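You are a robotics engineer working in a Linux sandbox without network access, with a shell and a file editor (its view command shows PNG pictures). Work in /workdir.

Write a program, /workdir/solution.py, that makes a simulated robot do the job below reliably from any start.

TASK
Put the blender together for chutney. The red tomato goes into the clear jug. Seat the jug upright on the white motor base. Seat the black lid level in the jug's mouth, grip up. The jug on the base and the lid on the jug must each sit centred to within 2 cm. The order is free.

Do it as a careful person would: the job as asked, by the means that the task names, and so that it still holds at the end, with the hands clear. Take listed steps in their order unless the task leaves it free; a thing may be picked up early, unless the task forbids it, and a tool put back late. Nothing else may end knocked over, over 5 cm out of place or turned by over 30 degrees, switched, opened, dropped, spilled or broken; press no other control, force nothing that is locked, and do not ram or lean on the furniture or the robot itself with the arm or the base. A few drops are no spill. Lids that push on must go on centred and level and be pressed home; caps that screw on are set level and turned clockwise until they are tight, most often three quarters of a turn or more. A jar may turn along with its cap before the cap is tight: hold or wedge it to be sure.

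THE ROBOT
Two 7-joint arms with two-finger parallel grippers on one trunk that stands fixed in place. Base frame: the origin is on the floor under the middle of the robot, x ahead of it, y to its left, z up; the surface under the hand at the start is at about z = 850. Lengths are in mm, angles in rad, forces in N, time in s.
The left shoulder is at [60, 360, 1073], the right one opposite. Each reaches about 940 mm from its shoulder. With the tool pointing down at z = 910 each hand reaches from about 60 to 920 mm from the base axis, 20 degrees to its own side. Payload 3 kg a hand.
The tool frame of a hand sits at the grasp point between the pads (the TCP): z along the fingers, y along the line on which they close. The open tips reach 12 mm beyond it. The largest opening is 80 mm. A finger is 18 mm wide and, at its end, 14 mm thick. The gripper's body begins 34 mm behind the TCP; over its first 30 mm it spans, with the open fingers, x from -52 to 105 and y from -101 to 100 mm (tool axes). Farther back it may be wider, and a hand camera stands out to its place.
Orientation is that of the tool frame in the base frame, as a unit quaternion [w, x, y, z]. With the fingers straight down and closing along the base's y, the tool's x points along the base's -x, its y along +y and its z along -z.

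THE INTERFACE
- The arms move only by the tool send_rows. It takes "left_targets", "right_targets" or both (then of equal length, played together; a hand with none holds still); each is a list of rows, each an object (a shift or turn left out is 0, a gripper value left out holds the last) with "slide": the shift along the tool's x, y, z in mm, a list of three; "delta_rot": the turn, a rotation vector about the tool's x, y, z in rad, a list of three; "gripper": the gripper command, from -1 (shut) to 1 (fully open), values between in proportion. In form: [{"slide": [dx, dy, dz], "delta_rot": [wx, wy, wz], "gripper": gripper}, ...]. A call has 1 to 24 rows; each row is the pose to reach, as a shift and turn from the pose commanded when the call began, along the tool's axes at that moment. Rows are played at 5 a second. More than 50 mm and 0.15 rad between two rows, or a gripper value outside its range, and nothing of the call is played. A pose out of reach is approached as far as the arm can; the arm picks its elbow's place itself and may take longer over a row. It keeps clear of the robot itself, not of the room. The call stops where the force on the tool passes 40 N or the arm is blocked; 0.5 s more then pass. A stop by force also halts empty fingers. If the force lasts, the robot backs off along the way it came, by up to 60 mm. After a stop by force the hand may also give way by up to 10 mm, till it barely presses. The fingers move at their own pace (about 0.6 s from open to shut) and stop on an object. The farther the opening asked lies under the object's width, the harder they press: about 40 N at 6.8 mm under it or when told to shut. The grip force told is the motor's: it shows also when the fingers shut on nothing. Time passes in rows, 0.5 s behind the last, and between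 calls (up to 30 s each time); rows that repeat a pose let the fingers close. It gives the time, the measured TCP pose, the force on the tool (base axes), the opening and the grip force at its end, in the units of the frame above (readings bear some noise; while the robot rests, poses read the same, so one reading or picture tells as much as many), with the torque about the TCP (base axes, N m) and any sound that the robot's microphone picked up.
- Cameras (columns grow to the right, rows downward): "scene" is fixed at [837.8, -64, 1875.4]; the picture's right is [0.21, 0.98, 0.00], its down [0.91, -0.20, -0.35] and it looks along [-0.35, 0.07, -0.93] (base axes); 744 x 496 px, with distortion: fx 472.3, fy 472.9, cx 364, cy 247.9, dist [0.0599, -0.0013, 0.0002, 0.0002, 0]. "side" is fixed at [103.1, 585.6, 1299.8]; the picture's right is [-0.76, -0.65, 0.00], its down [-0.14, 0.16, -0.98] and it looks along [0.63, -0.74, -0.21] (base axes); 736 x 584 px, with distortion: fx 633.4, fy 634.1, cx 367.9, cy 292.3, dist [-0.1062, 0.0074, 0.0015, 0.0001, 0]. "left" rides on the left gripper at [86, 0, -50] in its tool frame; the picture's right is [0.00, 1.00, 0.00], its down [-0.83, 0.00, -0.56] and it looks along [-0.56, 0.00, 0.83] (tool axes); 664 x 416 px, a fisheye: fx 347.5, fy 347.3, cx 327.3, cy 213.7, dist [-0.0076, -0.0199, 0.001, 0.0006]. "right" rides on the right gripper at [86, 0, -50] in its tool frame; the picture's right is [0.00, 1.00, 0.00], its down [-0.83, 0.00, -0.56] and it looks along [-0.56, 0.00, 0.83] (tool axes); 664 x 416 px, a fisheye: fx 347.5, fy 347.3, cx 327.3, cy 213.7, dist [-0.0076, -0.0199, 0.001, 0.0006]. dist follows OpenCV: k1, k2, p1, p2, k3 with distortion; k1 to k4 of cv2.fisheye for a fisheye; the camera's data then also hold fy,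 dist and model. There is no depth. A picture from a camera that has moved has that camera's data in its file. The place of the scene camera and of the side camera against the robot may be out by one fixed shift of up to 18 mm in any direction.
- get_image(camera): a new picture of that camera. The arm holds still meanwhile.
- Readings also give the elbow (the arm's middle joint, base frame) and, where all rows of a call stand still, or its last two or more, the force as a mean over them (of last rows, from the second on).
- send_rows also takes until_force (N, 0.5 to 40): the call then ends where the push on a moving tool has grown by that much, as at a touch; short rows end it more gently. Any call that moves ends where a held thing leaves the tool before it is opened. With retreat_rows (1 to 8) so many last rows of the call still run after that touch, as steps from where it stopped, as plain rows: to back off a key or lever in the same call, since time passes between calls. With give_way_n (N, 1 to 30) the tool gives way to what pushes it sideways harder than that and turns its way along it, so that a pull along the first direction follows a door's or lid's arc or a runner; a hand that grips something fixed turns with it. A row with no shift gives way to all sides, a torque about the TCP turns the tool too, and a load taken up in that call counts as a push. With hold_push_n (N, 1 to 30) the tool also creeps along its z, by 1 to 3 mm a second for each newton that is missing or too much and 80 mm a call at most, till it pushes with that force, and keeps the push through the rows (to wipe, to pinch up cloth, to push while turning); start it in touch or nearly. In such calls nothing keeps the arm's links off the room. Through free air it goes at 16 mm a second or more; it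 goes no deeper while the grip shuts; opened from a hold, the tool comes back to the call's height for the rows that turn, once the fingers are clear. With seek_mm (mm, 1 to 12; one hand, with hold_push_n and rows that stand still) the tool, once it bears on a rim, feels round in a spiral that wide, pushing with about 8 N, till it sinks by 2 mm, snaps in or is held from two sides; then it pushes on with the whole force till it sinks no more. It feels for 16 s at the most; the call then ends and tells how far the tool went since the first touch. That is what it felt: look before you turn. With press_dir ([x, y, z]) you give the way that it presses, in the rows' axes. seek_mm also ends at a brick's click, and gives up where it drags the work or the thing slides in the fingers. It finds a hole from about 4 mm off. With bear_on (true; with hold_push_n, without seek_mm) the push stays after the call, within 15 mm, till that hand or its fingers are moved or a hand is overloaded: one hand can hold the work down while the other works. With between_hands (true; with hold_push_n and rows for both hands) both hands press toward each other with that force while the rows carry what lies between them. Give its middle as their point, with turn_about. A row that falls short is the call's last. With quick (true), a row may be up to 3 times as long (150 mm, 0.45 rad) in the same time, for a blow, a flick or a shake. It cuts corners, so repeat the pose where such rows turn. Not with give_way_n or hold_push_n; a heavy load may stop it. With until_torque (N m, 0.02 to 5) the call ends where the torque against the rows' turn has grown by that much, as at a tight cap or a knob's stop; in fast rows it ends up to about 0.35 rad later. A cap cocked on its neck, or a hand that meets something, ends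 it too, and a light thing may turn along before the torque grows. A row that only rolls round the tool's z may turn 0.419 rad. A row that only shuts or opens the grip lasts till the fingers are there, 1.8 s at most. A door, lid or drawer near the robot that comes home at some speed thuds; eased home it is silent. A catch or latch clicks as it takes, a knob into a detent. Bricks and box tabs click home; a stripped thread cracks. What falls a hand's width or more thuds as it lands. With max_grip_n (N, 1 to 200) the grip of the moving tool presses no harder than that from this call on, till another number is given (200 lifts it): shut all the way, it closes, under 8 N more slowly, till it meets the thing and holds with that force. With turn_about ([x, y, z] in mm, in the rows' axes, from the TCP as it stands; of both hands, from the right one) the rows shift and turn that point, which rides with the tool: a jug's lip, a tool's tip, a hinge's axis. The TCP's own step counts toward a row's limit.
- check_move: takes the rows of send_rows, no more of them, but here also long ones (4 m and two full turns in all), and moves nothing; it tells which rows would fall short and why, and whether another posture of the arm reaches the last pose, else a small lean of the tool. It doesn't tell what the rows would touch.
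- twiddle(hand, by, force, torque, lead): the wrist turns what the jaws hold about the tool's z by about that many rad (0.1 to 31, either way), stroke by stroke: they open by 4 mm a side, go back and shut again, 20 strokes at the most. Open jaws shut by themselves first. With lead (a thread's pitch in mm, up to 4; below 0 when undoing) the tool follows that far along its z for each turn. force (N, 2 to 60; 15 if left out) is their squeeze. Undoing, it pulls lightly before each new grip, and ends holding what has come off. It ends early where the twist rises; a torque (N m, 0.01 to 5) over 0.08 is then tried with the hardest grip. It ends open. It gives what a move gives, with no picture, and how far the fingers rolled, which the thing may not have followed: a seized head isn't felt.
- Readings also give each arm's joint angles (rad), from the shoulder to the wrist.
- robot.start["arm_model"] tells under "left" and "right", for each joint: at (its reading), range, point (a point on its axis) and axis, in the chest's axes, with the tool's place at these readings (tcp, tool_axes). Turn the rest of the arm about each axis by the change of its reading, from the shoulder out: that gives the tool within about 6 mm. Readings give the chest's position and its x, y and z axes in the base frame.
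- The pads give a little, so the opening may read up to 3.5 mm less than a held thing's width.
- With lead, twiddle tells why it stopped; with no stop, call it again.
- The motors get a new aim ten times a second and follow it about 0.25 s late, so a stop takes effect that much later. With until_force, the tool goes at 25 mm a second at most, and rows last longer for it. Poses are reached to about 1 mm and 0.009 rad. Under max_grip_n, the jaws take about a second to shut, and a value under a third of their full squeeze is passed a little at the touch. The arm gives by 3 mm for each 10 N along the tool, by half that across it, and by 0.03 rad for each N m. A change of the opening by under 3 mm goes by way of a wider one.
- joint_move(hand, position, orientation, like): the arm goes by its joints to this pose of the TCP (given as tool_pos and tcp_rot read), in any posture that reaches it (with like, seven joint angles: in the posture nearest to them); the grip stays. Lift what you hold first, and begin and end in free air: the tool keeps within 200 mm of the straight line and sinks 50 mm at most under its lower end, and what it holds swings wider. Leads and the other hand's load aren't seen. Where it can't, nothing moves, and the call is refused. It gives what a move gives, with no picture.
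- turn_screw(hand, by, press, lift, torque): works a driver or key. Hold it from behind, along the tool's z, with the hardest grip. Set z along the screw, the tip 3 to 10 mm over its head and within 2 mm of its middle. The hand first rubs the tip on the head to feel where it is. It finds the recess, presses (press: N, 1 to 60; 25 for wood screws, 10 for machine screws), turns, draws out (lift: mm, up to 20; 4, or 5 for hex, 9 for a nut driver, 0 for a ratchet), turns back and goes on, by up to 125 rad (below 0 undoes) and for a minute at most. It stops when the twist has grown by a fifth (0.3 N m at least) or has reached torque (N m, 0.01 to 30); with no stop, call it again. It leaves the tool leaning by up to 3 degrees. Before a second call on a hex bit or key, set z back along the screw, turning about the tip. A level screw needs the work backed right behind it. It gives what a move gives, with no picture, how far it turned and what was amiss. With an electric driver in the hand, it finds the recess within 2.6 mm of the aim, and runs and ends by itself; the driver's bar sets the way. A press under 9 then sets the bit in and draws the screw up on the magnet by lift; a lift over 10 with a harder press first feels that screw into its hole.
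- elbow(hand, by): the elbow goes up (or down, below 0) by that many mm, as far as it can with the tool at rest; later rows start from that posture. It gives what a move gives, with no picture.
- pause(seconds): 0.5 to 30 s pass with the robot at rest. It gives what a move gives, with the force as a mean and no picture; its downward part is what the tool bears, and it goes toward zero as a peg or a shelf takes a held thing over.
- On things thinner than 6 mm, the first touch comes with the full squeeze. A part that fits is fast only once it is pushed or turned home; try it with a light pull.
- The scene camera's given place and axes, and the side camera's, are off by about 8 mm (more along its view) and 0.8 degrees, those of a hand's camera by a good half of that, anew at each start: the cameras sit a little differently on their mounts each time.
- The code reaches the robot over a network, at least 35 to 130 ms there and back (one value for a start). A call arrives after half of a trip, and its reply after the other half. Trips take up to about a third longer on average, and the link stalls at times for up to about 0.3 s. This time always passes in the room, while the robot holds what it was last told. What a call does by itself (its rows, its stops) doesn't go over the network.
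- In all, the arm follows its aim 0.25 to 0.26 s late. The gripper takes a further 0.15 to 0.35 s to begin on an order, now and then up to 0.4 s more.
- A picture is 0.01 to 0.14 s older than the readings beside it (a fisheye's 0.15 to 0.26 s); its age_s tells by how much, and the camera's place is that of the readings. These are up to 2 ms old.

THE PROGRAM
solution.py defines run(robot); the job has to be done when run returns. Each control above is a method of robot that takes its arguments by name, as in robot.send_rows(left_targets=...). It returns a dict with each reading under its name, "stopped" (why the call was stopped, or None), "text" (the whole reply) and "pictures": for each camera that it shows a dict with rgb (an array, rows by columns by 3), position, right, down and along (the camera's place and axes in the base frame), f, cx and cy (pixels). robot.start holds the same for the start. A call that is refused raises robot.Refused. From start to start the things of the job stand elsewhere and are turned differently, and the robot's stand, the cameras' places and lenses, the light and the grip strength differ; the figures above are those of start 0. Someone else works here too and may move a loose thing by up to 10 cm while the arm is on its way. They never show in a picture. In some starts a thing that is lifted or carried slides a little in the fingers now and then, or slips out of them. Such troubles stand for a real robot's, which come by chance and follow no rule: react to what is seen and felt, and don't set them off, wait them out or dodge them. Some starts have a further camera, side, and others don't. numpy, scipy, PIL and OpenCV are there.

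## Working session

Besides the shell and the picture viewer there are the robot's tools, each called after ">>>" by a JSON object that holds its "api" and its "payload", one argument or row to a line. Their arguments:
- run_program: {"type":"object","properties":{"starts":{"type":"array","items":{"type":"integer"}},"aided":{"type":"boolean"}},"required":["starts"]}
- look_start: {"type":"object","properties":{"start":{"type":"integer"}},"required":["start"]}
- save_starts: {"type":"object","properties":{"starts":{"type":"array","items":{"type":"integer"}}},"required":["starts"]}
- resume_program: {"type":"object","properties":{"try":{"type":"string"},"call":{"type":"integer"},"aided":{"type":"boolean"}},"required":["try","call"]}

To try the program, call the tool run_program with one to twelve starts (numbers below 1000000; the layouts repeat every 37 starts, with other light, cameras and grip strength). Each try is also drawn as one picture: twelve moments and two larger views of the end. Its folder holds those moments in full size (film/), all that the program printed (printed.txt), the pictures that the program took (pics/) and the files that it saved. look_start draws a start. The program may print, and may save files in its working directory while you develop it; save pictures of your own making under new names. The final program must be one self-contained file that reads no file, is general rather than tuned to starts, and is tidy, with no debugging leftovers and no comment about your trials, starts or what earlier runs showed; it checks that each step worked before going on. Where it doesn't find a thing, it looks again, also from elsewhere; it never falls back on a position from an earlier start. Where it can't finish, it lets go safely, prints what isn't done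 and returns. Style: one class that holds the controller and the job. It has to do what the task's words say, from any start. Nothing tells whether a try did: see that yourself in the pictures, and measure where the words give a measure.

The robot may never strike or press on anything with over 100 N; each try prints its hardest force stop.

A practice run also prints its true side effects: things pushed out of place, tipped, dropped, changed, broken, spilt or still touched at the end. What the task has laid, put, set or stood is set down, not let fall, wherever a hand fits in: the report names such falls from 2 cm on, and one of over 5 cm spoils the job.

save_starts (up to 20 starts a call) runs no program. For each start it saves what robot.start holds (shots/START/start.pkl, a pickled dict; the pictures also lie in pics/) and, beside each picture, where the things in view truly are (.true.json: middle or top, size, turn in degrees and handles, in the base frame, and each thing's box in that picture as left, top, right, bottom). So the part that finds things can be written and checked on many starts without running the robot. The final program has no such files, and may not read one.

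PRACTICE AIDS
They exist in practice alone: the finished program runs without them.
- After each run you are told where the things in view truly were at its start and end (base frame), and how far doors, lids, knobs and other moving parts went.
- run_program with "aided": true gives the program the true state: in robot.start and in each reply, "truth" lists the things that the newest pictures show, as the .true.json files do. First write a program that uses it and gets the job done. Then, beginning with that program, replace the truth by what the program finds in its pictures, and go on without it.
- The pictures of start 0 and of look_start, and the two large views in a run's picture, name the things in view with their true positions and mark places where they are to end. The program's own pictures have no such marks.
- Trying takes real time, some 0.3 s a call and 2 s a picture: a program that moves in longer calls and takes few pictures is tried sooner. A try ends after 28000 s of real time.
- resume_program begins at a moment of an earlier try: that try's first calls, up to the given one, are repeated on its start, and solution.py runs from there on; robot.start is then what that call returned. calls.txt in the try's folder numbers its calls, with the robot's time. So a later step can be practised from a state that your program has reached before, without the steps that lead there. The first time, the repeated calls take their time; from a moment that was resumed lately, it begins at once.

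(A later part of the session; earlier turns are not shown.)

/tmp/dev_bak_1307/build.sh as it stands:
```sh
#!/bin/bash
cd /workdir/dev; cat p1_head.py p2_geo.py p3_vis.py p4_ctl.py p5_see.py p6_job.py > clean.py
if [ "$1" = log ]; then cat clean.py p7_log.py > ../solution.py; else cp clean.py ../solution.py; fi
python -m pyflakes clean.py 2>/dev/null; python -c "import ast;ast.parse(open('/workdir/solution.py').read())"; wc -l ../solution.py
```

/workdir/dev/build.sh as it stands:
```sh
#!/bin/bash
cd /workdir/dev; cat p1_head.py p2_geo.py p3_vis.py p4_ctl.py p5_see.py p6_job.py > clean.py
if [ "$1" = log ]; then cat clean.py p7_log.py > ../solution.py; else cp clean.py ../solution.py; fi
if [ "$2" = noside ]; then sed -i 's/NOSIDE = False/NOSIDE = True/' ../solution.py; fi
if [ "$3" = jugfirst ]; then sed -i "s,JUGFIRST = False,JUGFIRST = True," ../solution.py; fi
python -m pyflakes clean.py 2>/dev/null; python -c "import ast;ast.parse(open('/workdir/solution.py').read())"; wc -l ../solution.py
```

```bash
cd /workdir/dev; cat p6_job.py; cat p7_log.py; cat x3.py; cat pv.py
```

```text
    # ------------------------------------------------------------ handling

    def seat(self, name):
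        """Where a thing's underside is to rest."""
        support = self.things[STEPS[name]["support"]]
        return support["at"] + STEPS[name]["height"] * support["axes"][:, 2]

    def seated(self, name):
        """Whether a thing was last seen centred and level on its seat."""
        miss = (self.things[name]["at"] - self.seat(name)) * [1, 1, 0.7]
        return np.linalg.norm(miss) < STEPS[name]["play"] and righting(self.things[name]["axes"]).magnitude() < 3 * DEG

    def load(self):
        """The held thing's place and axes, by how it last hung in the fingers."""
        point, tool = self.frame(self.held["hand"])
        return point + tool @ self.held["at"], tool @ self.held["axes"]

    def hang(self, foot, axes):
        point, tool = self.frame(self.held["hand"])
        self.held.update(at=(foot - point) @ tool, axes=tool.T @ axes)

    def watch(self):
        """Looks how the held jug or lid now hangs in the fingers; gives its place and axes."""
        name, hand = self.held["name"], self.held["hand"]
        if name != "tomato":
            view, parts = self.look(hand, past_load=False), OUTLINES[name] + HANDLES.get(name, [])
            self.true_up(view)
            spin = 0.08 if name in HANDLES else 1e-3
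            hunted = hunt(view, parts, *self.load(), self.frame(hand)[0], (3, 3, 4, 0.08, 0.08, spin))
            stayed, slid = (fit(view, parts, *pose, (4, 4, 4, 0.03, 0.03, spin)) for pose in (self.load(), hunted))
            found = slid if slid["match"] > stayed["match"] + 0.06 else stayed
            if found["match"] > MATCHES[name] + 0.05:
                self.hang(found["at"], found["axes"])
        return self.load()

    def grip_height(self):
        """How high on the held thing the fingers are."""
        return -self.held["at"] @ self.held["axes"][:, 2]

    def check_grip(self):
        """Looks whether the held thing has slid down in the fingers; each new try may slide a little more."""
        name = self.held["name"]
        self.watch()
        slide = self.grip_height() - self.held["grip"]
        require(slide < 1.5 + len(self.tried[name]), f"the {name} slid in the fingers")

    def hover(self, place):
        """Brings the held thing upright, with its underside at this place."""
        hand = self.held["hand"]
        for _ in range(4):
            (foot, axes), (point, tool) = self.watch(), self.frame(hand)
            fix = righting(axes if self.held["name"] != "tomato" else UPRIGHT)
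            if np.linalg.norm(foot - place) < 1.5 and fix.magnitude() < 1 * DEG:
                break
            self.move(hand, pose_of(place + fix.apply(point - foot), fix.as_matrix() @ tool), GENTLE)

    def pick(self, name, plan):
        """Follows a plan down to a thing, keeping an eye on it, then grips it and lifts it a little."""
        hand, step, planned = plan["hand"], STEPS[name], dict(self.things[name])
        _, above, meant = plan["route"][:3]

        def aim():
            require(self.sight(name, hand), f"the {name} is no longer where it was")
            thing = self.things[name]
            require(np.linalg.norm(thing["at"] - planned["at"]) < 25, f"the {name} has moved")
            spin = bearing(thing["axes"][:, 0]) - bearing(planned["axes"][:, 0])
            lie = righting(thing["axes"]).inv().as_matrix() @ turn(Z, spin)
            return pose_of(thing["at"] + lie @ (meant[:3] - planned["at"]), lie @ tool_axes(meant))

        self.begin(plan)
        if step["opening"] < 80:
            self.grip(hand, step["opening"])
        grasp = aim()
        self.move(hand, at_height(grasp, above[2]))
        self.move(hand, shifted(grasp, (65 if name == "tomato" else 42) * Z))
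        grasp = aim()
        self.tried[name].append(grasp[3])
        self.move(hand, at_height(grasp, self.pose(hand)[2]))
        if self.feel(hand, grasp):
            require(self.pose(hand)[2] < grasp[2] + 10, f"the fingers landed on the {name}")
            self.lift(hand, 1)
        require(np.linalg.norm((aim() - grasp)[:3]) < 7, f"the {name} has moved")
        self.grip(hand, 0, step["squeeze"])
        if not step["widths"][0] < self.opening(hand) < step["widths"][1]:
            self.grip(hand, step["opening"])
            raise RuntimeError(f"the fingers missed the {name}")
        self.held = dict(name=name, hand=hand, origin=self.things[name]["at"], way_back=[])
        self.hang(self.things[name]["at"], self.things[name]["axes"])
        self.held["grip"] = self.grip_height()
        self.lift(hand, 30, 8)
        self.check_grip()
        self.hover(self.held["origin"] + 30 * Z)
        self.held["way_back"].append(self.pose(hand))

    def follow_support(self, name):
        """Looks for the held thing's support with one camera after another; tells how far it has moved."""
        support, before, views = STEPS[name]["support"], self.seat(name), []
        if not raised(self.things[support]["at"]):
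            for camera in sorted(self.cameras, key=lambda camera: camera != self.held["hand"]):
                views.append(self.look(camera))
                if self.track(support, views[-1]):
                    break
            else:
                hint, sure = self.find(support, views)
                near = np.linalg.norm(hint - self.things[support]["at"]) < 30
                require(sure or near, f"the {support} is no longer where it was")
        return self.seat(name) - before

    def advance(self, pose):
        """Carries the held thing on to a pose, and notes the way back."""
        self.move(self.held["hand"], pose, STEPS[self.held["name"]]["pace"])
        self.held["way_back"].append(pose)

    def carry(self, name, hand):
        """Carries the held thing over its seat, stopping short of it to check the seat and the grip."""
        for _ in range(3):
            plan = self.plan_step(hand, name, *self.load(), self.pose(hand)[None], np.zeros(1))
            require(plan, f"no free way for the {name}")
            _, lifted, over, _ = plan["route"]
            self.advance(lifted)
            self.advance(over + (lifted - over) * STANDOFF / max(STANDOFF, np.linalg.norm((lifted - over)[:3])))
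            shift = self.follow_support(name)
            self.check_grip()
            if np.linalg.norm(shift) < 20:
                break
        self.advance(shifted(over, shift))

    def put_in(self, hand):
        """Lowers the tomato into the jug until the gripper's body rests on the rim."""
        require(self.sight("jug", hand), "the jug is no longer where it was")
        jug, pose = self.things["jug"]["at"], self.pose(hand)
        mouth = make_pose(jug + JUG_HEIGHT * Z, *pose[3:])
        self.move(hand, at_height(mouth, pose[2]), GENTLE)
        self.move(hand, shifted(mouth, 38 * Z), GENTLE)
        touched = self.feel(hand, shifted(mouth, -44 * Z), 4)
        inside = mouth[2] - self.pose(hand)[2] > finger_depth(pose[4], 60) - 10
        require(touched and inside, "the tomato did not go into the jug's mouth")
        self.lift(hand, 2)
        require(self.sight("jug", hand) and np.linalg.norm(self.things["jug"]["at"] - jug) < 20, "the jug has moved")

    def lower(self, place, press):
        """Sets the held thing down at a place; tells how far above it the thing has come to rest."""
        hand = self.held["hand"]
        self.hover(place + HOVER * Z)
        require(self.feel(hand, shifted(self.pose(hand), -(HOVER + 10) * Z), 2), "nothing is there to set it on")
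        self.bear(hand, press)
        return self.watch()[0][2] - place[2]

    def set_home(self, name, hand):
        """Seats the held jug or lid, trying all round the aim while it rides on the edge."""
        for offset in [*np.zeros((2, 3)), *6 * heading(np.array([0, 3, 1, 4, 2, 5]) * 60 * DEG)]:
            home = self.lower(self.seat(name) + offset, STEPS[name]["press"]) < 4.5
            self.bear(hand, 1)
            if home:
                return
            self.lift(hand, HOVER - 6)
        raise RuntimeError(f"the {name} would not go home")

    def release(self):
        """Opens the fingers and notes where the held thing should now be, on its seat or on the counter."""
        name, hand, (foot, axes) = self.held["name"], self.held["hand"], self.load()
        if not self.holding():
            seat = self.seat(name)
            foot[2] = seat[2] if np.linalg.norm((foot - seat)[:2]) < 70 else COUNTER
        self.expect(name, foot, axes)
        self.held = None
        self.grip(hand, min(STEPS[name]["opening"], self.opening(hand) + (12 if name == "tomato" else 36)))

    def withdraw(self, hand):
        """Lifts an empty hand over everything, drawing it toward its shoulder where the arm is stretched."""
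        pose, ceiling = self.pose(hand), self.ceiling()
        if pose[2] < ceiling + 60:
            with suppress(RuntimeError):
                self.move(hand, at_height(pose, max(pose[2], ceiling + 32)), 20)
            drawn = np.outer([0, 0.05, 0.1, 0.15, 0.2], self.shoulder(hand) - pose[:3])
            clear = at_height(shifted(pose, drawn), ceiling + 80)
            self.move(hand, clear[np.argmin(np.maximum(self.stretch(hand, clear), 0.95))])
        if self.opening(hand) < 78:
            self.grip(hand, 80)

    def put_back(self):
        """Returns the held thing along the way it came and sets it down."""
        hand, way = self.held["hand"], self.held["way_back"]
        with suppress(RuntimeError):
            if way:
                for pose in [at_height(self.pose(hand), way[-1][2]), *way[:0:-1], shifted(way[0], 15 * Z)]:
                    if self.distance(hand, pose) > 3:
                        self.move(hand, pose, STEPS[self.held["name"]]["pace"])
                self.hover(self.held["origin"] + HOVER * Z)
        with suppress(RuntimeError):
            if self.feel(hand, shifted(self.pose(hand), (COUNTER - 10 - self.load()[0][2]) * Z)):
                self.bear(hand, 1)

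    # ------------------------------------------------------------ the job

    def next_step(self):
        """The first open step that has a way, and its plan. The lid goes on last."""
        ready = [name for name in self.undone() if name != "lid"] or ["lid"]
        for name in ready:
            if name == "jug" and not raised(self.things["jug"]["at"]):
                self.doubted.add("base")
                require(self.survey(), "the jug has nowhere to go")
            if plan := self.choose(name):
                return name, plan
        self.doubted.update(ready)
        raise RuntimeError(f"no hand can bring the {' or the '.join(ready)} to its place")

    def assemble(self, name, plan):
        """Does one step, and leaves what it has touched in doubt until that has been looked at."""
        hand = plan["hand"]
        self.views = []
        self.doubted |= {name} | ({"tomato"} if name == "jug" else set())
        self.pick(name, plan)
        try:
            self.carry(name, hand)
            if name == "tomato":
                self.put_in(hand)
            else:
                self.set_home(name, hand)
        except RuntimeError:
            self.doubted.add(STEPS[name]["support"])
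            raise
        self.release()
        self.withdraw(hand)

    def recover(self):
        """Gets both hands empty and clear after a setback."""
        if self.held:
            if self.holding():
                self.put_back()
            self.release()
        for hand in HANDS:
            with suppress(RuntimeError):
                self.withdraw(hand)

    def undone(self):
        return [name for name in STEPS if name in self.doubted or not self.seated(name)]

    def run(self):
        for _ in range(ROUNDS):
            try:
                if not self.survey() or not self.undone():
                    break
                self.assemble(*self.next_step())
            except RuntimeError as setback:
                print(f"Setback: {setback}.")
                self.recover()
        for hand in HANDS:
            with suppress(RuntimeError):
                self.park(hand)
        for name in self.undone():
            print(f"Not done: the {name} is not seen in its place with the {STEPS[name]['support']}.")
        if not self.undone():
            print("The blender is put together.")


def run(robot):
    BlenderJob(robot).run()


# ---- development logging (not part of the final program)
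import pickle, time, functools
np.set_printoptions(suppress=True, linewidth=220, precision=1)
LOG = open('log.txt', 'w'); PICS = []; TRUTH = {}; NCALL = [0]; NOSIDE = False; JUGFIRST = False
def log(*a): print(*a, file=LOG); LOG.flush()
def true_pose(name):
    T = TRUTH
    try:
        if name == 'tomato': return np.array(T['tomato']['centre']) - 26 * Z, Z
        if name == 'jug':
            a, b = np.array(T['blender jug_top']['top']), np.array(T["blender jug's rim_top"]['top']); u = unit(b - a); return a - 22 * u, u
        if name == 'lid': return np.array(T['blender lid']['centre']) - 19 * Z, None
        if name == 'base': return np.array(T["blender's base_top"]['top']) - 150 * Z, Z
    except KeyError: pass
def err(name, at, axes):
    t = true_pose(name); s = f'{at} tilt{axes[:2, 2] / DEG}'
    if t: s += f' ERR {at - t[0]}' + (f' {(axes[:2, 2] - t[1][:2]) / DEG}' if t[1] is not None else f" truetilt {TRUTH['blender lid']['tilt']}")
    return s
_fit = fit; LAST = {}
def fit(*a):
    LAST['g'] = LAST.get('f'); LAST['f'] = _fit(*a); return LAST['f']
class Logged(BlenderJob):
    def call(s, name, **a):
        NCALL[0] += 1
        try: r = super().call(name, **a)
        except RuntimeError as e: log('    REFUSED', name, e, a if name == 'joint_move' else ''); raise
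        for t in r.get('truth', []): TRUTH[t['name'] + ('_top' if 'top' in t else '')] = t
        if name == 'get_image':
            c = a['camera']; PICS.append(dict(cam=c, pic=r['pictures'][c], truth=dict(TRUTH), read={k: v for k, v in s.reading.items() if k not in ('pictures', 'truth', 'text', 'arm_model')}, belief=s.belief, held=s.held and dict(s.held), things={k: dict(v) for k, v in s.things.items()}))
            log(f'    #{NCALL[0]} pic {len(PICS) - 1} {c}')
        else:
            h = a.get('hand') or ('left' if 'left_targets' in a else 'right' if 'right_targets' in a else s.held['hand'])
            p = s.pose(h); heard = r.get('heard') or r.get('sound') or ''
            log(f"    #{NCALL[0]} {name[:5]}{'F' if 'until_force' in a else ''} {h[0]} t{r['clock']:.0f} {p[:3]} {p[3:] / DEG} F{r[h + '_contact_force']} op{r[h + '_opening']} {(r['stopped'] or '')[:90]} {heard}")
        return r
    def track(s, name, view):
        ok = super().track(name, view); t = s.things[name]
        log(f"  track {name} {view['camera']} {ok} m{LAST['f']['match']:.2f}", err(name, t['at'], t['axes']) if ok else ''); return ok
    def find(s, name, views):
        t0 = time.time(); r = super().find(name, views)
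        log(f"  find {name} {len(views)} views {r} {time.time() - t0:.1f}s", err(name, s.things[name]['at'], s.things[name]['axes']) if r[1] else ''); return r
    def watch(s):
        r = super().watch()
        if s.held['name'] != 'tomato': log(f"  watch m{max(LAST['f']['match'], LAST['g']['match']):.2f} (stay {LAST['g']['match']:.2f})", err(s.held['name'], *r))
        return r
    def choose(s, name):
        t0 = time.time(); p = None if JUGFIRST and name == 'tomato' and not raised(s.things['jug']['at']) else super().choose(name)
        if p is None: log('NOPLAN', name); return p
        r = p['route']
        log(f"PLAN {name} {p['hand']} cost {p['cost']:.1f} {r[2, 3:] / DEG} -> {r[-1, 3:] / DEG} {time.time() - t0:.1f}s"); return p
    def recover(s):
        import sys; log('SETBACK', sys.exc_info()[1]); super().recover()
def run(robot):
    for t in robot.start.get('truth', []): TRUTH[t['name'] + ('_top' if 'top' in t else '')] = t
    if NOSIDE: robot.start['pictures'].pop('side', None)
    j = Logged(robot); log('cameras', j.cameras)
    try: j.run()
    finally:
        log('END t', j.reading['clock'], j.undone()); pickle.dump(PICS, open('pics.pkl', 'wb'))


DROPS = ("tomato", "lid")
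class Exp(Logged):
    done = set(); armed = None; legs = 0
    def carry(s, name, hand):
        s.legs = 0
        s.rng = np.random.default_rng(int(s.robot.start['left_tool_pos'][0] * 10) + len(s.done))
        s.leg = s.rng.choice([0, 1, 2], p=[0.35, 0.3, 0.35])
        return super().carry(name, hand)
    def advance(s, pose):
        name = s.held['name']
        if name in DROPS and name not in s.done and s.legs >= s.leg and s.distance(s.held['hand'], pose) > 30: s.armed = name
        s.legs += 1
        return super().advance(pose)
    def call(s, name, **a):
        if s.armed and name == 'send_rows':
            s.done.add(s.armed); s.armed = None
            h = s.held['hand']; key = h + '_targets'; rows = a[key]
            k = int(s.rng.integers(0, max(1, len(rows) - 5)))
            rows = rows[:k + 3]; rows[k]['gripper'] = min(1, (s.opening(h) + 16) / 40 - 1)
            r = super().call(name, **{key: rows})
            print('drop', s.held['name'], 'leg', s.legs, s.load()[0].round()); log('DROP', s.held['name'], s.load()[0])
            return super().call(name, **{key: [{'gripper': -1}] * 4})
        return super().call(name, **a)
Logged = Exp
"""pv.py out cols width run:idx ..."""
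import sys,pickle,cv2,numpy as np
out,cols,w=sys.argv[1],int(sys.argv[2]),int(sys.argv[3]); r=[]; C={}
for a in sys.argv[4:]:
    run,idx=a.split(':')
    if run not in C: C[run]=pickle.load(open(f'/workdir/runs/{run}/pics.pkl','rb'))
    for k in idx.split(','):
        im=C[run][int(k)]['pic']['rgb'][...,::-1]; im=cv2.resize(im,(w,w*416//664),interpolation=cv2.INTER_AREA if w<664 else cv2.INTER_CUBIC)
        cv2.putText(im,run+':'+k,(4,14),0,0.45,(0,255,255),1); r.append(im)
while len(r)%cols: r.append(r[0]*0)
cv2.imwrite(out,np.vstack([np.hstack(r[k:k+cols]) for k in range(0,len(r),cols)]))
```

```bash
cd /workdir; grep -n -E "DROP|SETBACK|find lid|track lid|PLAN lid" runs/037_start33/log.txt | head -40; echo; grep -n -E "DROP|SETBACK|find lid|track lid|PLAN lid" runs/037_start26/log.txt | head -30
```

```text
3:  find lid 4 views (array([ 574., -190.,  850.]), True) 0.9s [ 569.6 -194.1  850. ] tilt[0. 0.] ERR [-8.4  2.9 -0. ] truetilt 0
14:  track lid left False m0.00 
21:  track lid left False m0.00 
28:  track lid left False m0.00 
39:  track lid left True m0.92 [ 571.  -194.5  850. ] tilt[ 0. -0.] ERR [-7.   2.5 -0. ] truetilt 0
47:  track lid left False m0.48 
65:  track lid right True m0.99 [ 578.3 -198.1  849.9] tilt[ 0. -0.] ERR [ 0.3 -1.1 -0.1] truetilt 0
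71:  track lid right True m0.76 [ 578.2 -197.9  849.9] tilt[ 0. -0.] ERR [ 0.2 -0.9 -0.1] truetilt 0
77:  track lid right True m0.71 [ 578.2 -197.9  850. ] tilt[ 0. -0.] ERR [ 0.2 -0.9 -0. ] truetilt 0
117:PLAN lid right cost 0.6 [345.  35.   0.] -> [345.  35.   0.] 0.5s
120:  track lid right True m1.00 [ 578.3 -198.2  849.9] tilt[ 0. -0.] ERR [ 0.3 -1.2 -0.1] truetilt 0
124:  track lid right False m0.15 
125:SETBACK the lid is no longer where it was
130:  track lid right False m0.05 
133:  track lid right False m0.05 
134:  find lid 2 views (array([ 610., -238.,  850.]), True) 0.5s [ 611.3 -237.2  850. ] tilt[-0.  0.] ERR [-0.7 -2.2 -0. ] truetilt 0
135:PLAN lid right cost 0.7 [345.  35.   0.] -> [345.  35.   0.] 0.6s
138:  track lid right True m1.00 [ 611.7 -236.9  850. ] tilt[-0. -0.] ERR [-0.3 -1.9 -0. ] truetilt 0
142:  track lid right True m1.00 [ 611.9 -236.9  850. ] tilt[-0. -0.] ERR [-0.1 -1.9 -0. ] truetilt 0
147:  track lid right True m0.97 [ 611.9 -236.9  850. ] tilt[-0.  0.] ERR [-0.1 -1.9 -0. ] truetilt 0
159:DROP lid [ 811.2 -264.4 1232.6]
161:SETBACK the lid slipped out of the fingers
168:  track lid right False m0.05 
171:  track lid right False m0.14 
172:  find lid 2 views (array([ 892., -334.,  850.]), False) 1.1s 
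178:  find lid 6 views (array([ 568., -250.,  850.]), True) 3.2s [ 566.5 -246.3  850.4] tilt[ 0. -0.] ERR [ 0.5 -0.3  0.4] truetilt 180
180:SETBACK the right hand did not get to [ 801. -268. 1374.]
184:PLAN lid right cost 1.2 [255.  35.   0.] -> [335.  35.   0.] 0.5s
187:  track lid right True m1.00 [ 566.  -246.7  850.5] tilt[ 0. -0.] ERR [ 0.  -0.7  0.5] truetilt 180
191:  track lid right True m0.79 [ 565.7 -247.   850.8] tilt[ 0. -0.] ERR [-0.3 -1.   0.8] truetilt 180
194:SETBACK the fingers landed on the lid
199:  track lid right True m0.99 [ 565.5 -247.   850.9] tilt[ 0. -0.] ERR [-0.5 -1.   0.9] truetilt 180
200:PLAN lid right cost 1.3 [300.  35.   0.] -> [340.  35.   0.] 0.6s
203:  track lid right True m1.00 [ 565.6 -247.   850.9] tilt[ 0. -0.] ERR [-0.4 -1.   0.9] truetilt 180
207:  track lid right True m0.97 [ 565.7 -247.   851.2] tilt[ 0. -0.] ERR [-0.3 -1.   1.2] truetilt 180
210:SETBACK the fingers landed on the lid
215:  track lid right True m0.99 [ 565.6 -247.1  851.2] tilt[ 0. -0.] ERR [ 0.6 -1.1  1.2] truetilt 180
216:PLAN lid right cost 2.0 [ 0. 35.  0.] -> [-20.  35.   0.] 0.8s
219:  track lid right True m1.00 [ 565.8 -246.7  851.2] tilt[ 0. -0.] ERR [ 0.8 -0.7  1.2] truetilt 180
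223:  track lid right True m0.99 [ 565.9 -246.6  851.4] tilt[ 0. -0.] ERR [ 0.9 -0.6  1.4] truetilt 180

3:  find lid 4 views (array([ 592., -202.,  850.]), True) 2.1s [ 591.4 -204.   850. ] tilt[ 0. -0.] ERR [ 1.4 -3.   0. ] truetilt 0
14:  track lid left False m0.00 
21:  track lid left False m0.00 
28:  track lid left False m0.00 
40:  track lid left True m0.99 [ 590.5 -198.9  849.9] tilt[ 0. -0.] ERR [ 0.5  2.1 -0.1] truetilt 0
48:  track lid left True m0.78 [ 590.7 -198.8  850. ] tilt[-0. -0.] ERR [ 0.7  2.2 -0. ] truetilt 0
66:  track lid right True m1.00 [ 589.9 -201.2  849.9] tilt[-0. -0.] ERR [-0.1 -0.2 -0.1] truetilt 0
72:  track lid right True m0.82 [ 589.9 -201.3  849.9] tilt[-0. -0.] ERR [-0.1 -0.3 -0.1] truetilt 0
78:  track lid right True m0.76 [ 589.9 -201.3  849.9] tilt[-0. -0.] ERR [-0.1 -0.3 -0.1] truetilt 0
120:PLAN lid right cost 1.1 [ 0. 42.  0.] -> [ 0. 42.  0.] 0.6s
123:  track lid right True m1.00 [ 589.7 -201.   849.9] tilt[-0. -0.] ERR [-0.3 -0.  -0.1] truetilt 0
127:  track lid right True m1.00 [ 589.7 -201.1  849.9] tilt[-0. -0.] ERR [-0.3 -0.1 -0.1] truetilt 0
132:  track lid right True m0.94 [ 589.7 -201.1  849.9] tilt[-0. -0.] ERR [-0.3 -0.1 -0.1] truetilt 0
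144:DROP lid [ 826.3 -188.1 1233.8]
146:SETBACK the lid slipped out of the fingers
153:  track lid right False m0.15 
156:  track lid right False m0.12 
157:  find lid 2 views (array([1024.,  284.,  850.]), False) 1.1s 
163:  find lid 6 views (array([ 568., -100.,  850.]), True) 3.2s [ 566.3 -100.4  850.5] tilt[0. 0.] ERR [ 0.3 -1.4  0.5] truetilt 180
167:PLAN lid right cost 1.3 [300.  42.   0.] -> [360.  42.   0.] 0.6s
170:  track lid right True m0.99 [ 565.6 -100.7  850.6] tilt[0. 0.] ERR [-0.4 -1.7  0.6] truetilt 180
174:  track lid right True m0.94 [ 565.8 -100.6  850.8] tilt[0. 0.] ERR [-0.2 -1.6  0.8] truetilt 180
177:SETBACK the fingers landed on the lid
182:  track lid right True m0.98 [ 565.8 -100.1  850.9] tilt[0. 0.] ERR [-0.2 -1.1  0.9] truetilt 180
183:PLAN lid right cost 1.8 [330.  42.   0.] -> [350.  42.   0.] 0.6s
186:  track lid right True m0.99 [ 565.8 -100.   850.9] tilt[0. 0.] ERR [-0.2 -1.   0.9] truetilt 180
190:  track lid right True m0.97 [565.8 -99.9 851.1] tilt[0. 0.] ERR [-0.2 -0.9  1.1] truetilt 180
193:SETBACK the fingers landed on the lid
198:  track lid right True m0.99 [563.  -97.7 850. ] tilt[0. 0.] ERR [-4.   1.3  0. ] truetilt 180
199:PLAN lid right cost 2.1 [270.  35.   0.] -> [370.  35.   0.] 0.6s
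```

```bash
cd /workdir; sed -n 183,200p runs/037_start33/log.txt | cut -c1-200; sed -n 133,148p runs/037_start33/log.txt | cut -c1-200
```

```text
  track jug right True m0.89 [ 848.7 -268.4  999.8] tilt[-0.2 -0. ] ERR [ 1.7 -2.4 -0.2] [-0.2 -0. ]
PLAN lid right cost 1.2 [255.  35.   0.] -> [335.  35.   0.] 0.5s
    #113 joint r t224 [ 572.2 -224.2 1304.4] [-104.9   34.9   -0.1] F[0.5, 0.7, 0.1] op79.3  
    #114 pic 38 right
  track lid right True m1.00 [ 566.  -246.7  850.5] tilt[ 0. -0.] ERR [ 0.  -0.7  0.5] truetilt 180
    #115 send_ r t226 [ 566.1 -246.3 1272.5] [-105.3   35.3    0.2] F[-0.6, -0.6, -0.7] op79.3  
    #116 send_ r t230 [ 565.7 -245.9  927.9] [-104.7   35.    -0.1] F[0.4, -0.5, 0.2] op79.3  
    #117 pic 39 right
  track lid right True m0.79 [ 565.7 -247.   850.8] tilt[ 0. -0.] ERR [-0.3 -1.   0.8] truetilt 180
    #118 send_ r t232 [ 565.8 -247.2  928.2] [-105.1   34.8    0.1] F[0.1, -0.7, 0.1] op79.3  
    #119 send_F r t234 [ 565.9 -246.7  904.3] [-105.1   34.8    0.1] F[0.8, 0.0, 1.0] op79.3 stopped in row 10 (right hand): the force on the tool changed by as much as was asked; the 
SETBACK the fingers landed on the lid
    #120 send_ r t240 [ 566.  -245.9 1238.2] [-105.1   34.8    0.1] F[-0.2, -0.1, 0.7] op79.3  
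    #121 send_ r t242 [ 566.6 -246.4 1284.8] [-105.1   34.8    0.1] F[0.0, -0.4, 0.1] op79.3  
    #122 joint r t243 [ 565.7 -195.4 1308.4] [-89.8  35.1  -0.1] F[-0.5, -0.5, -0.1] op79.3  
    #123 pic 40 right
  track lid right True m0.99 [ 565.5 -247.   850.9] tilt[ 0. -0.] ERR [-0.5 -1.   0.9] truetilt 180
PLAN lid right cost 1.3 [300.  35.   0.] -> [340.  35.   0.] 0.6s
  track lid right False m0.05 
  find lid 2 views (array([ 610., -238.,  850.]), True) 0.5s [ 611.3 -237.2  850. ] tilt[-0.  0.] ERR [-0.7 -2.2 -0. ] truetilt 0
PLAN lid right cost 0.7 [345.  35.   0.] -> [345.  35.   0.] 0.6s
    #79 joint r t163 [ 589.2 -231.5 1305.2] [-15.2  35.2   0.1] F[-0.2, 0.5, -0.4] op80.2  
    #80 pic 25 right
  track lid right True m1.00 [ 611.7 -236.9  850. ] tilt[-0. -0.] ERR [-0.3 -1.9 -0. ] truetilt 0
    #81 send_ r t166 [ 611.6 -236.  1272.2] [-14.9  34.8  -0.2] F[-1.2, 0.6, -0.2] op80.2  
    #82 send_ r t170 [ 612.7 -236.8  927.5] [-14.9  35.1   0. ] F[-0.3, 0.5, -0.5] op80.2  
    #83 pic 26 right
  track lid right True m1.00 [ 611.9 -236.9  850. ] tilt[-0. -0.] ERR [-0.1 -1.9 -0. ] truetilt 0
    #84 send_ r t172 [ 611.5 -237.4  927.6] [-14.9  35.1   0. ] F[0.2, 0.4, -0.5] op80.2  
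    #85 send_F r t175 [ 611.3 -235.9  890.2] [-14.9  35.1   0. ] F[0.6, -0.5, 0.2] op80.2 stopped in row 15 (right hand): the force on the tool changed by as much as was asked; the 
    #86 send_ r t177 [ 611.2 -235.8  891. ] [-14.9  35.1   0. ] F[-1.2, 0.0, 0.4] op80.2  
    #87 pic 27 right
  track lid right True m0.97 [ 611.9 -236.9  850. ] tilt[-0.  0.] ERR [-0.1 -1.9 -0. ] truetilt 0
    #88 send_ r t179 [ 611.2 -235.8  891. ] [-14.9  35.1   0. ] F[-0.1, 0.7, 0.7] op50.7  
```

```bash
cd /workdir; export OMP_NUM_THREADS=1; python dev/pv.py viz/ud.png 2 664 037_start33:25,38,26,39
```

```text
(no output)
```

View /workdir/viz/ud.png

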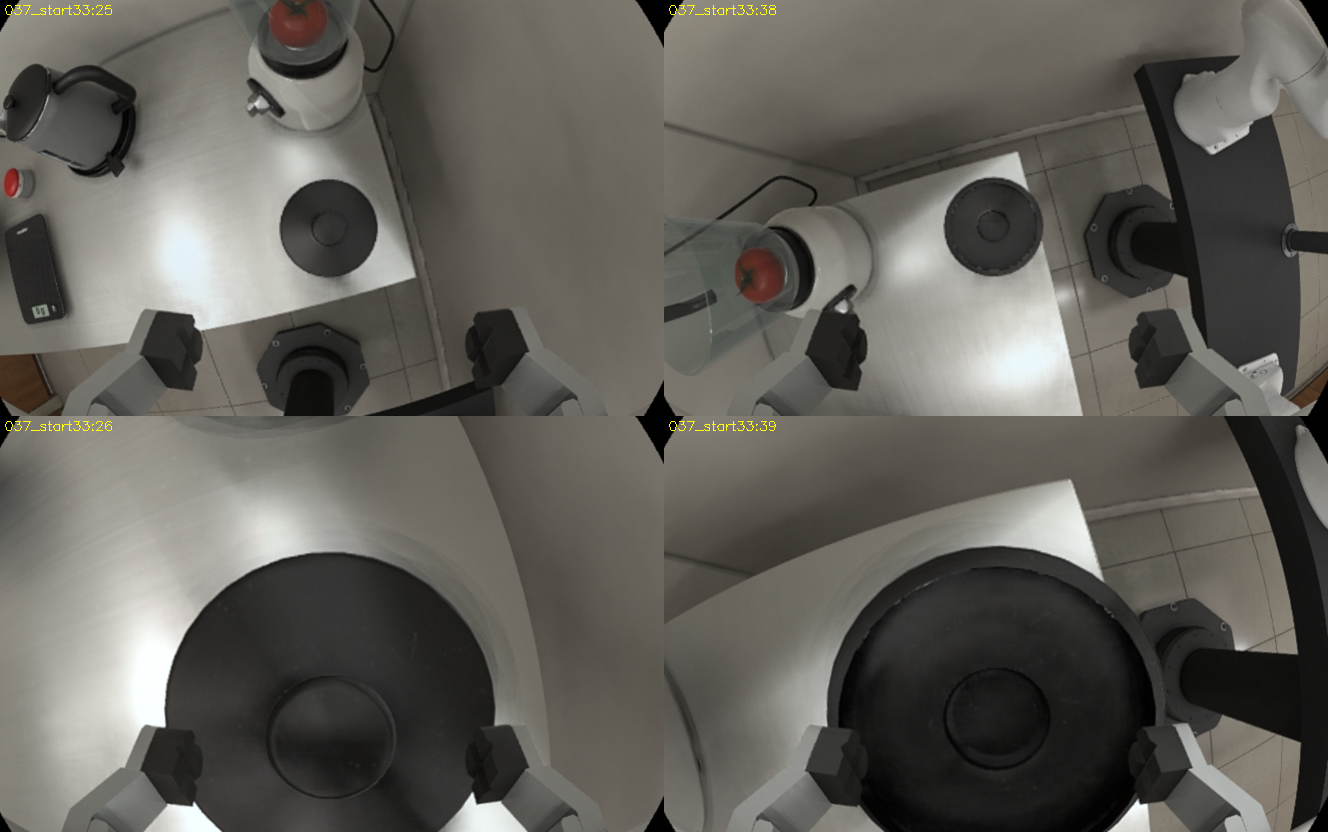

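```bash
cd /workdir; dev/build.sh; awk 'length>120{print FILENAME": "FNR": "length}' solution.py; python -m pyflakes solution.py; grep -n -i -E "truth|pickle|open\(|debug|start [0-9]|trial" solution.py; cp solution.py dev/old/clean_038.py; tail -5 solution.py
```

```text
1188 ../solution.py
            print("The blender is put together.")


def run(robot):
    BlenderJob(robot).run()
python3.13: No module named pyflakes
```

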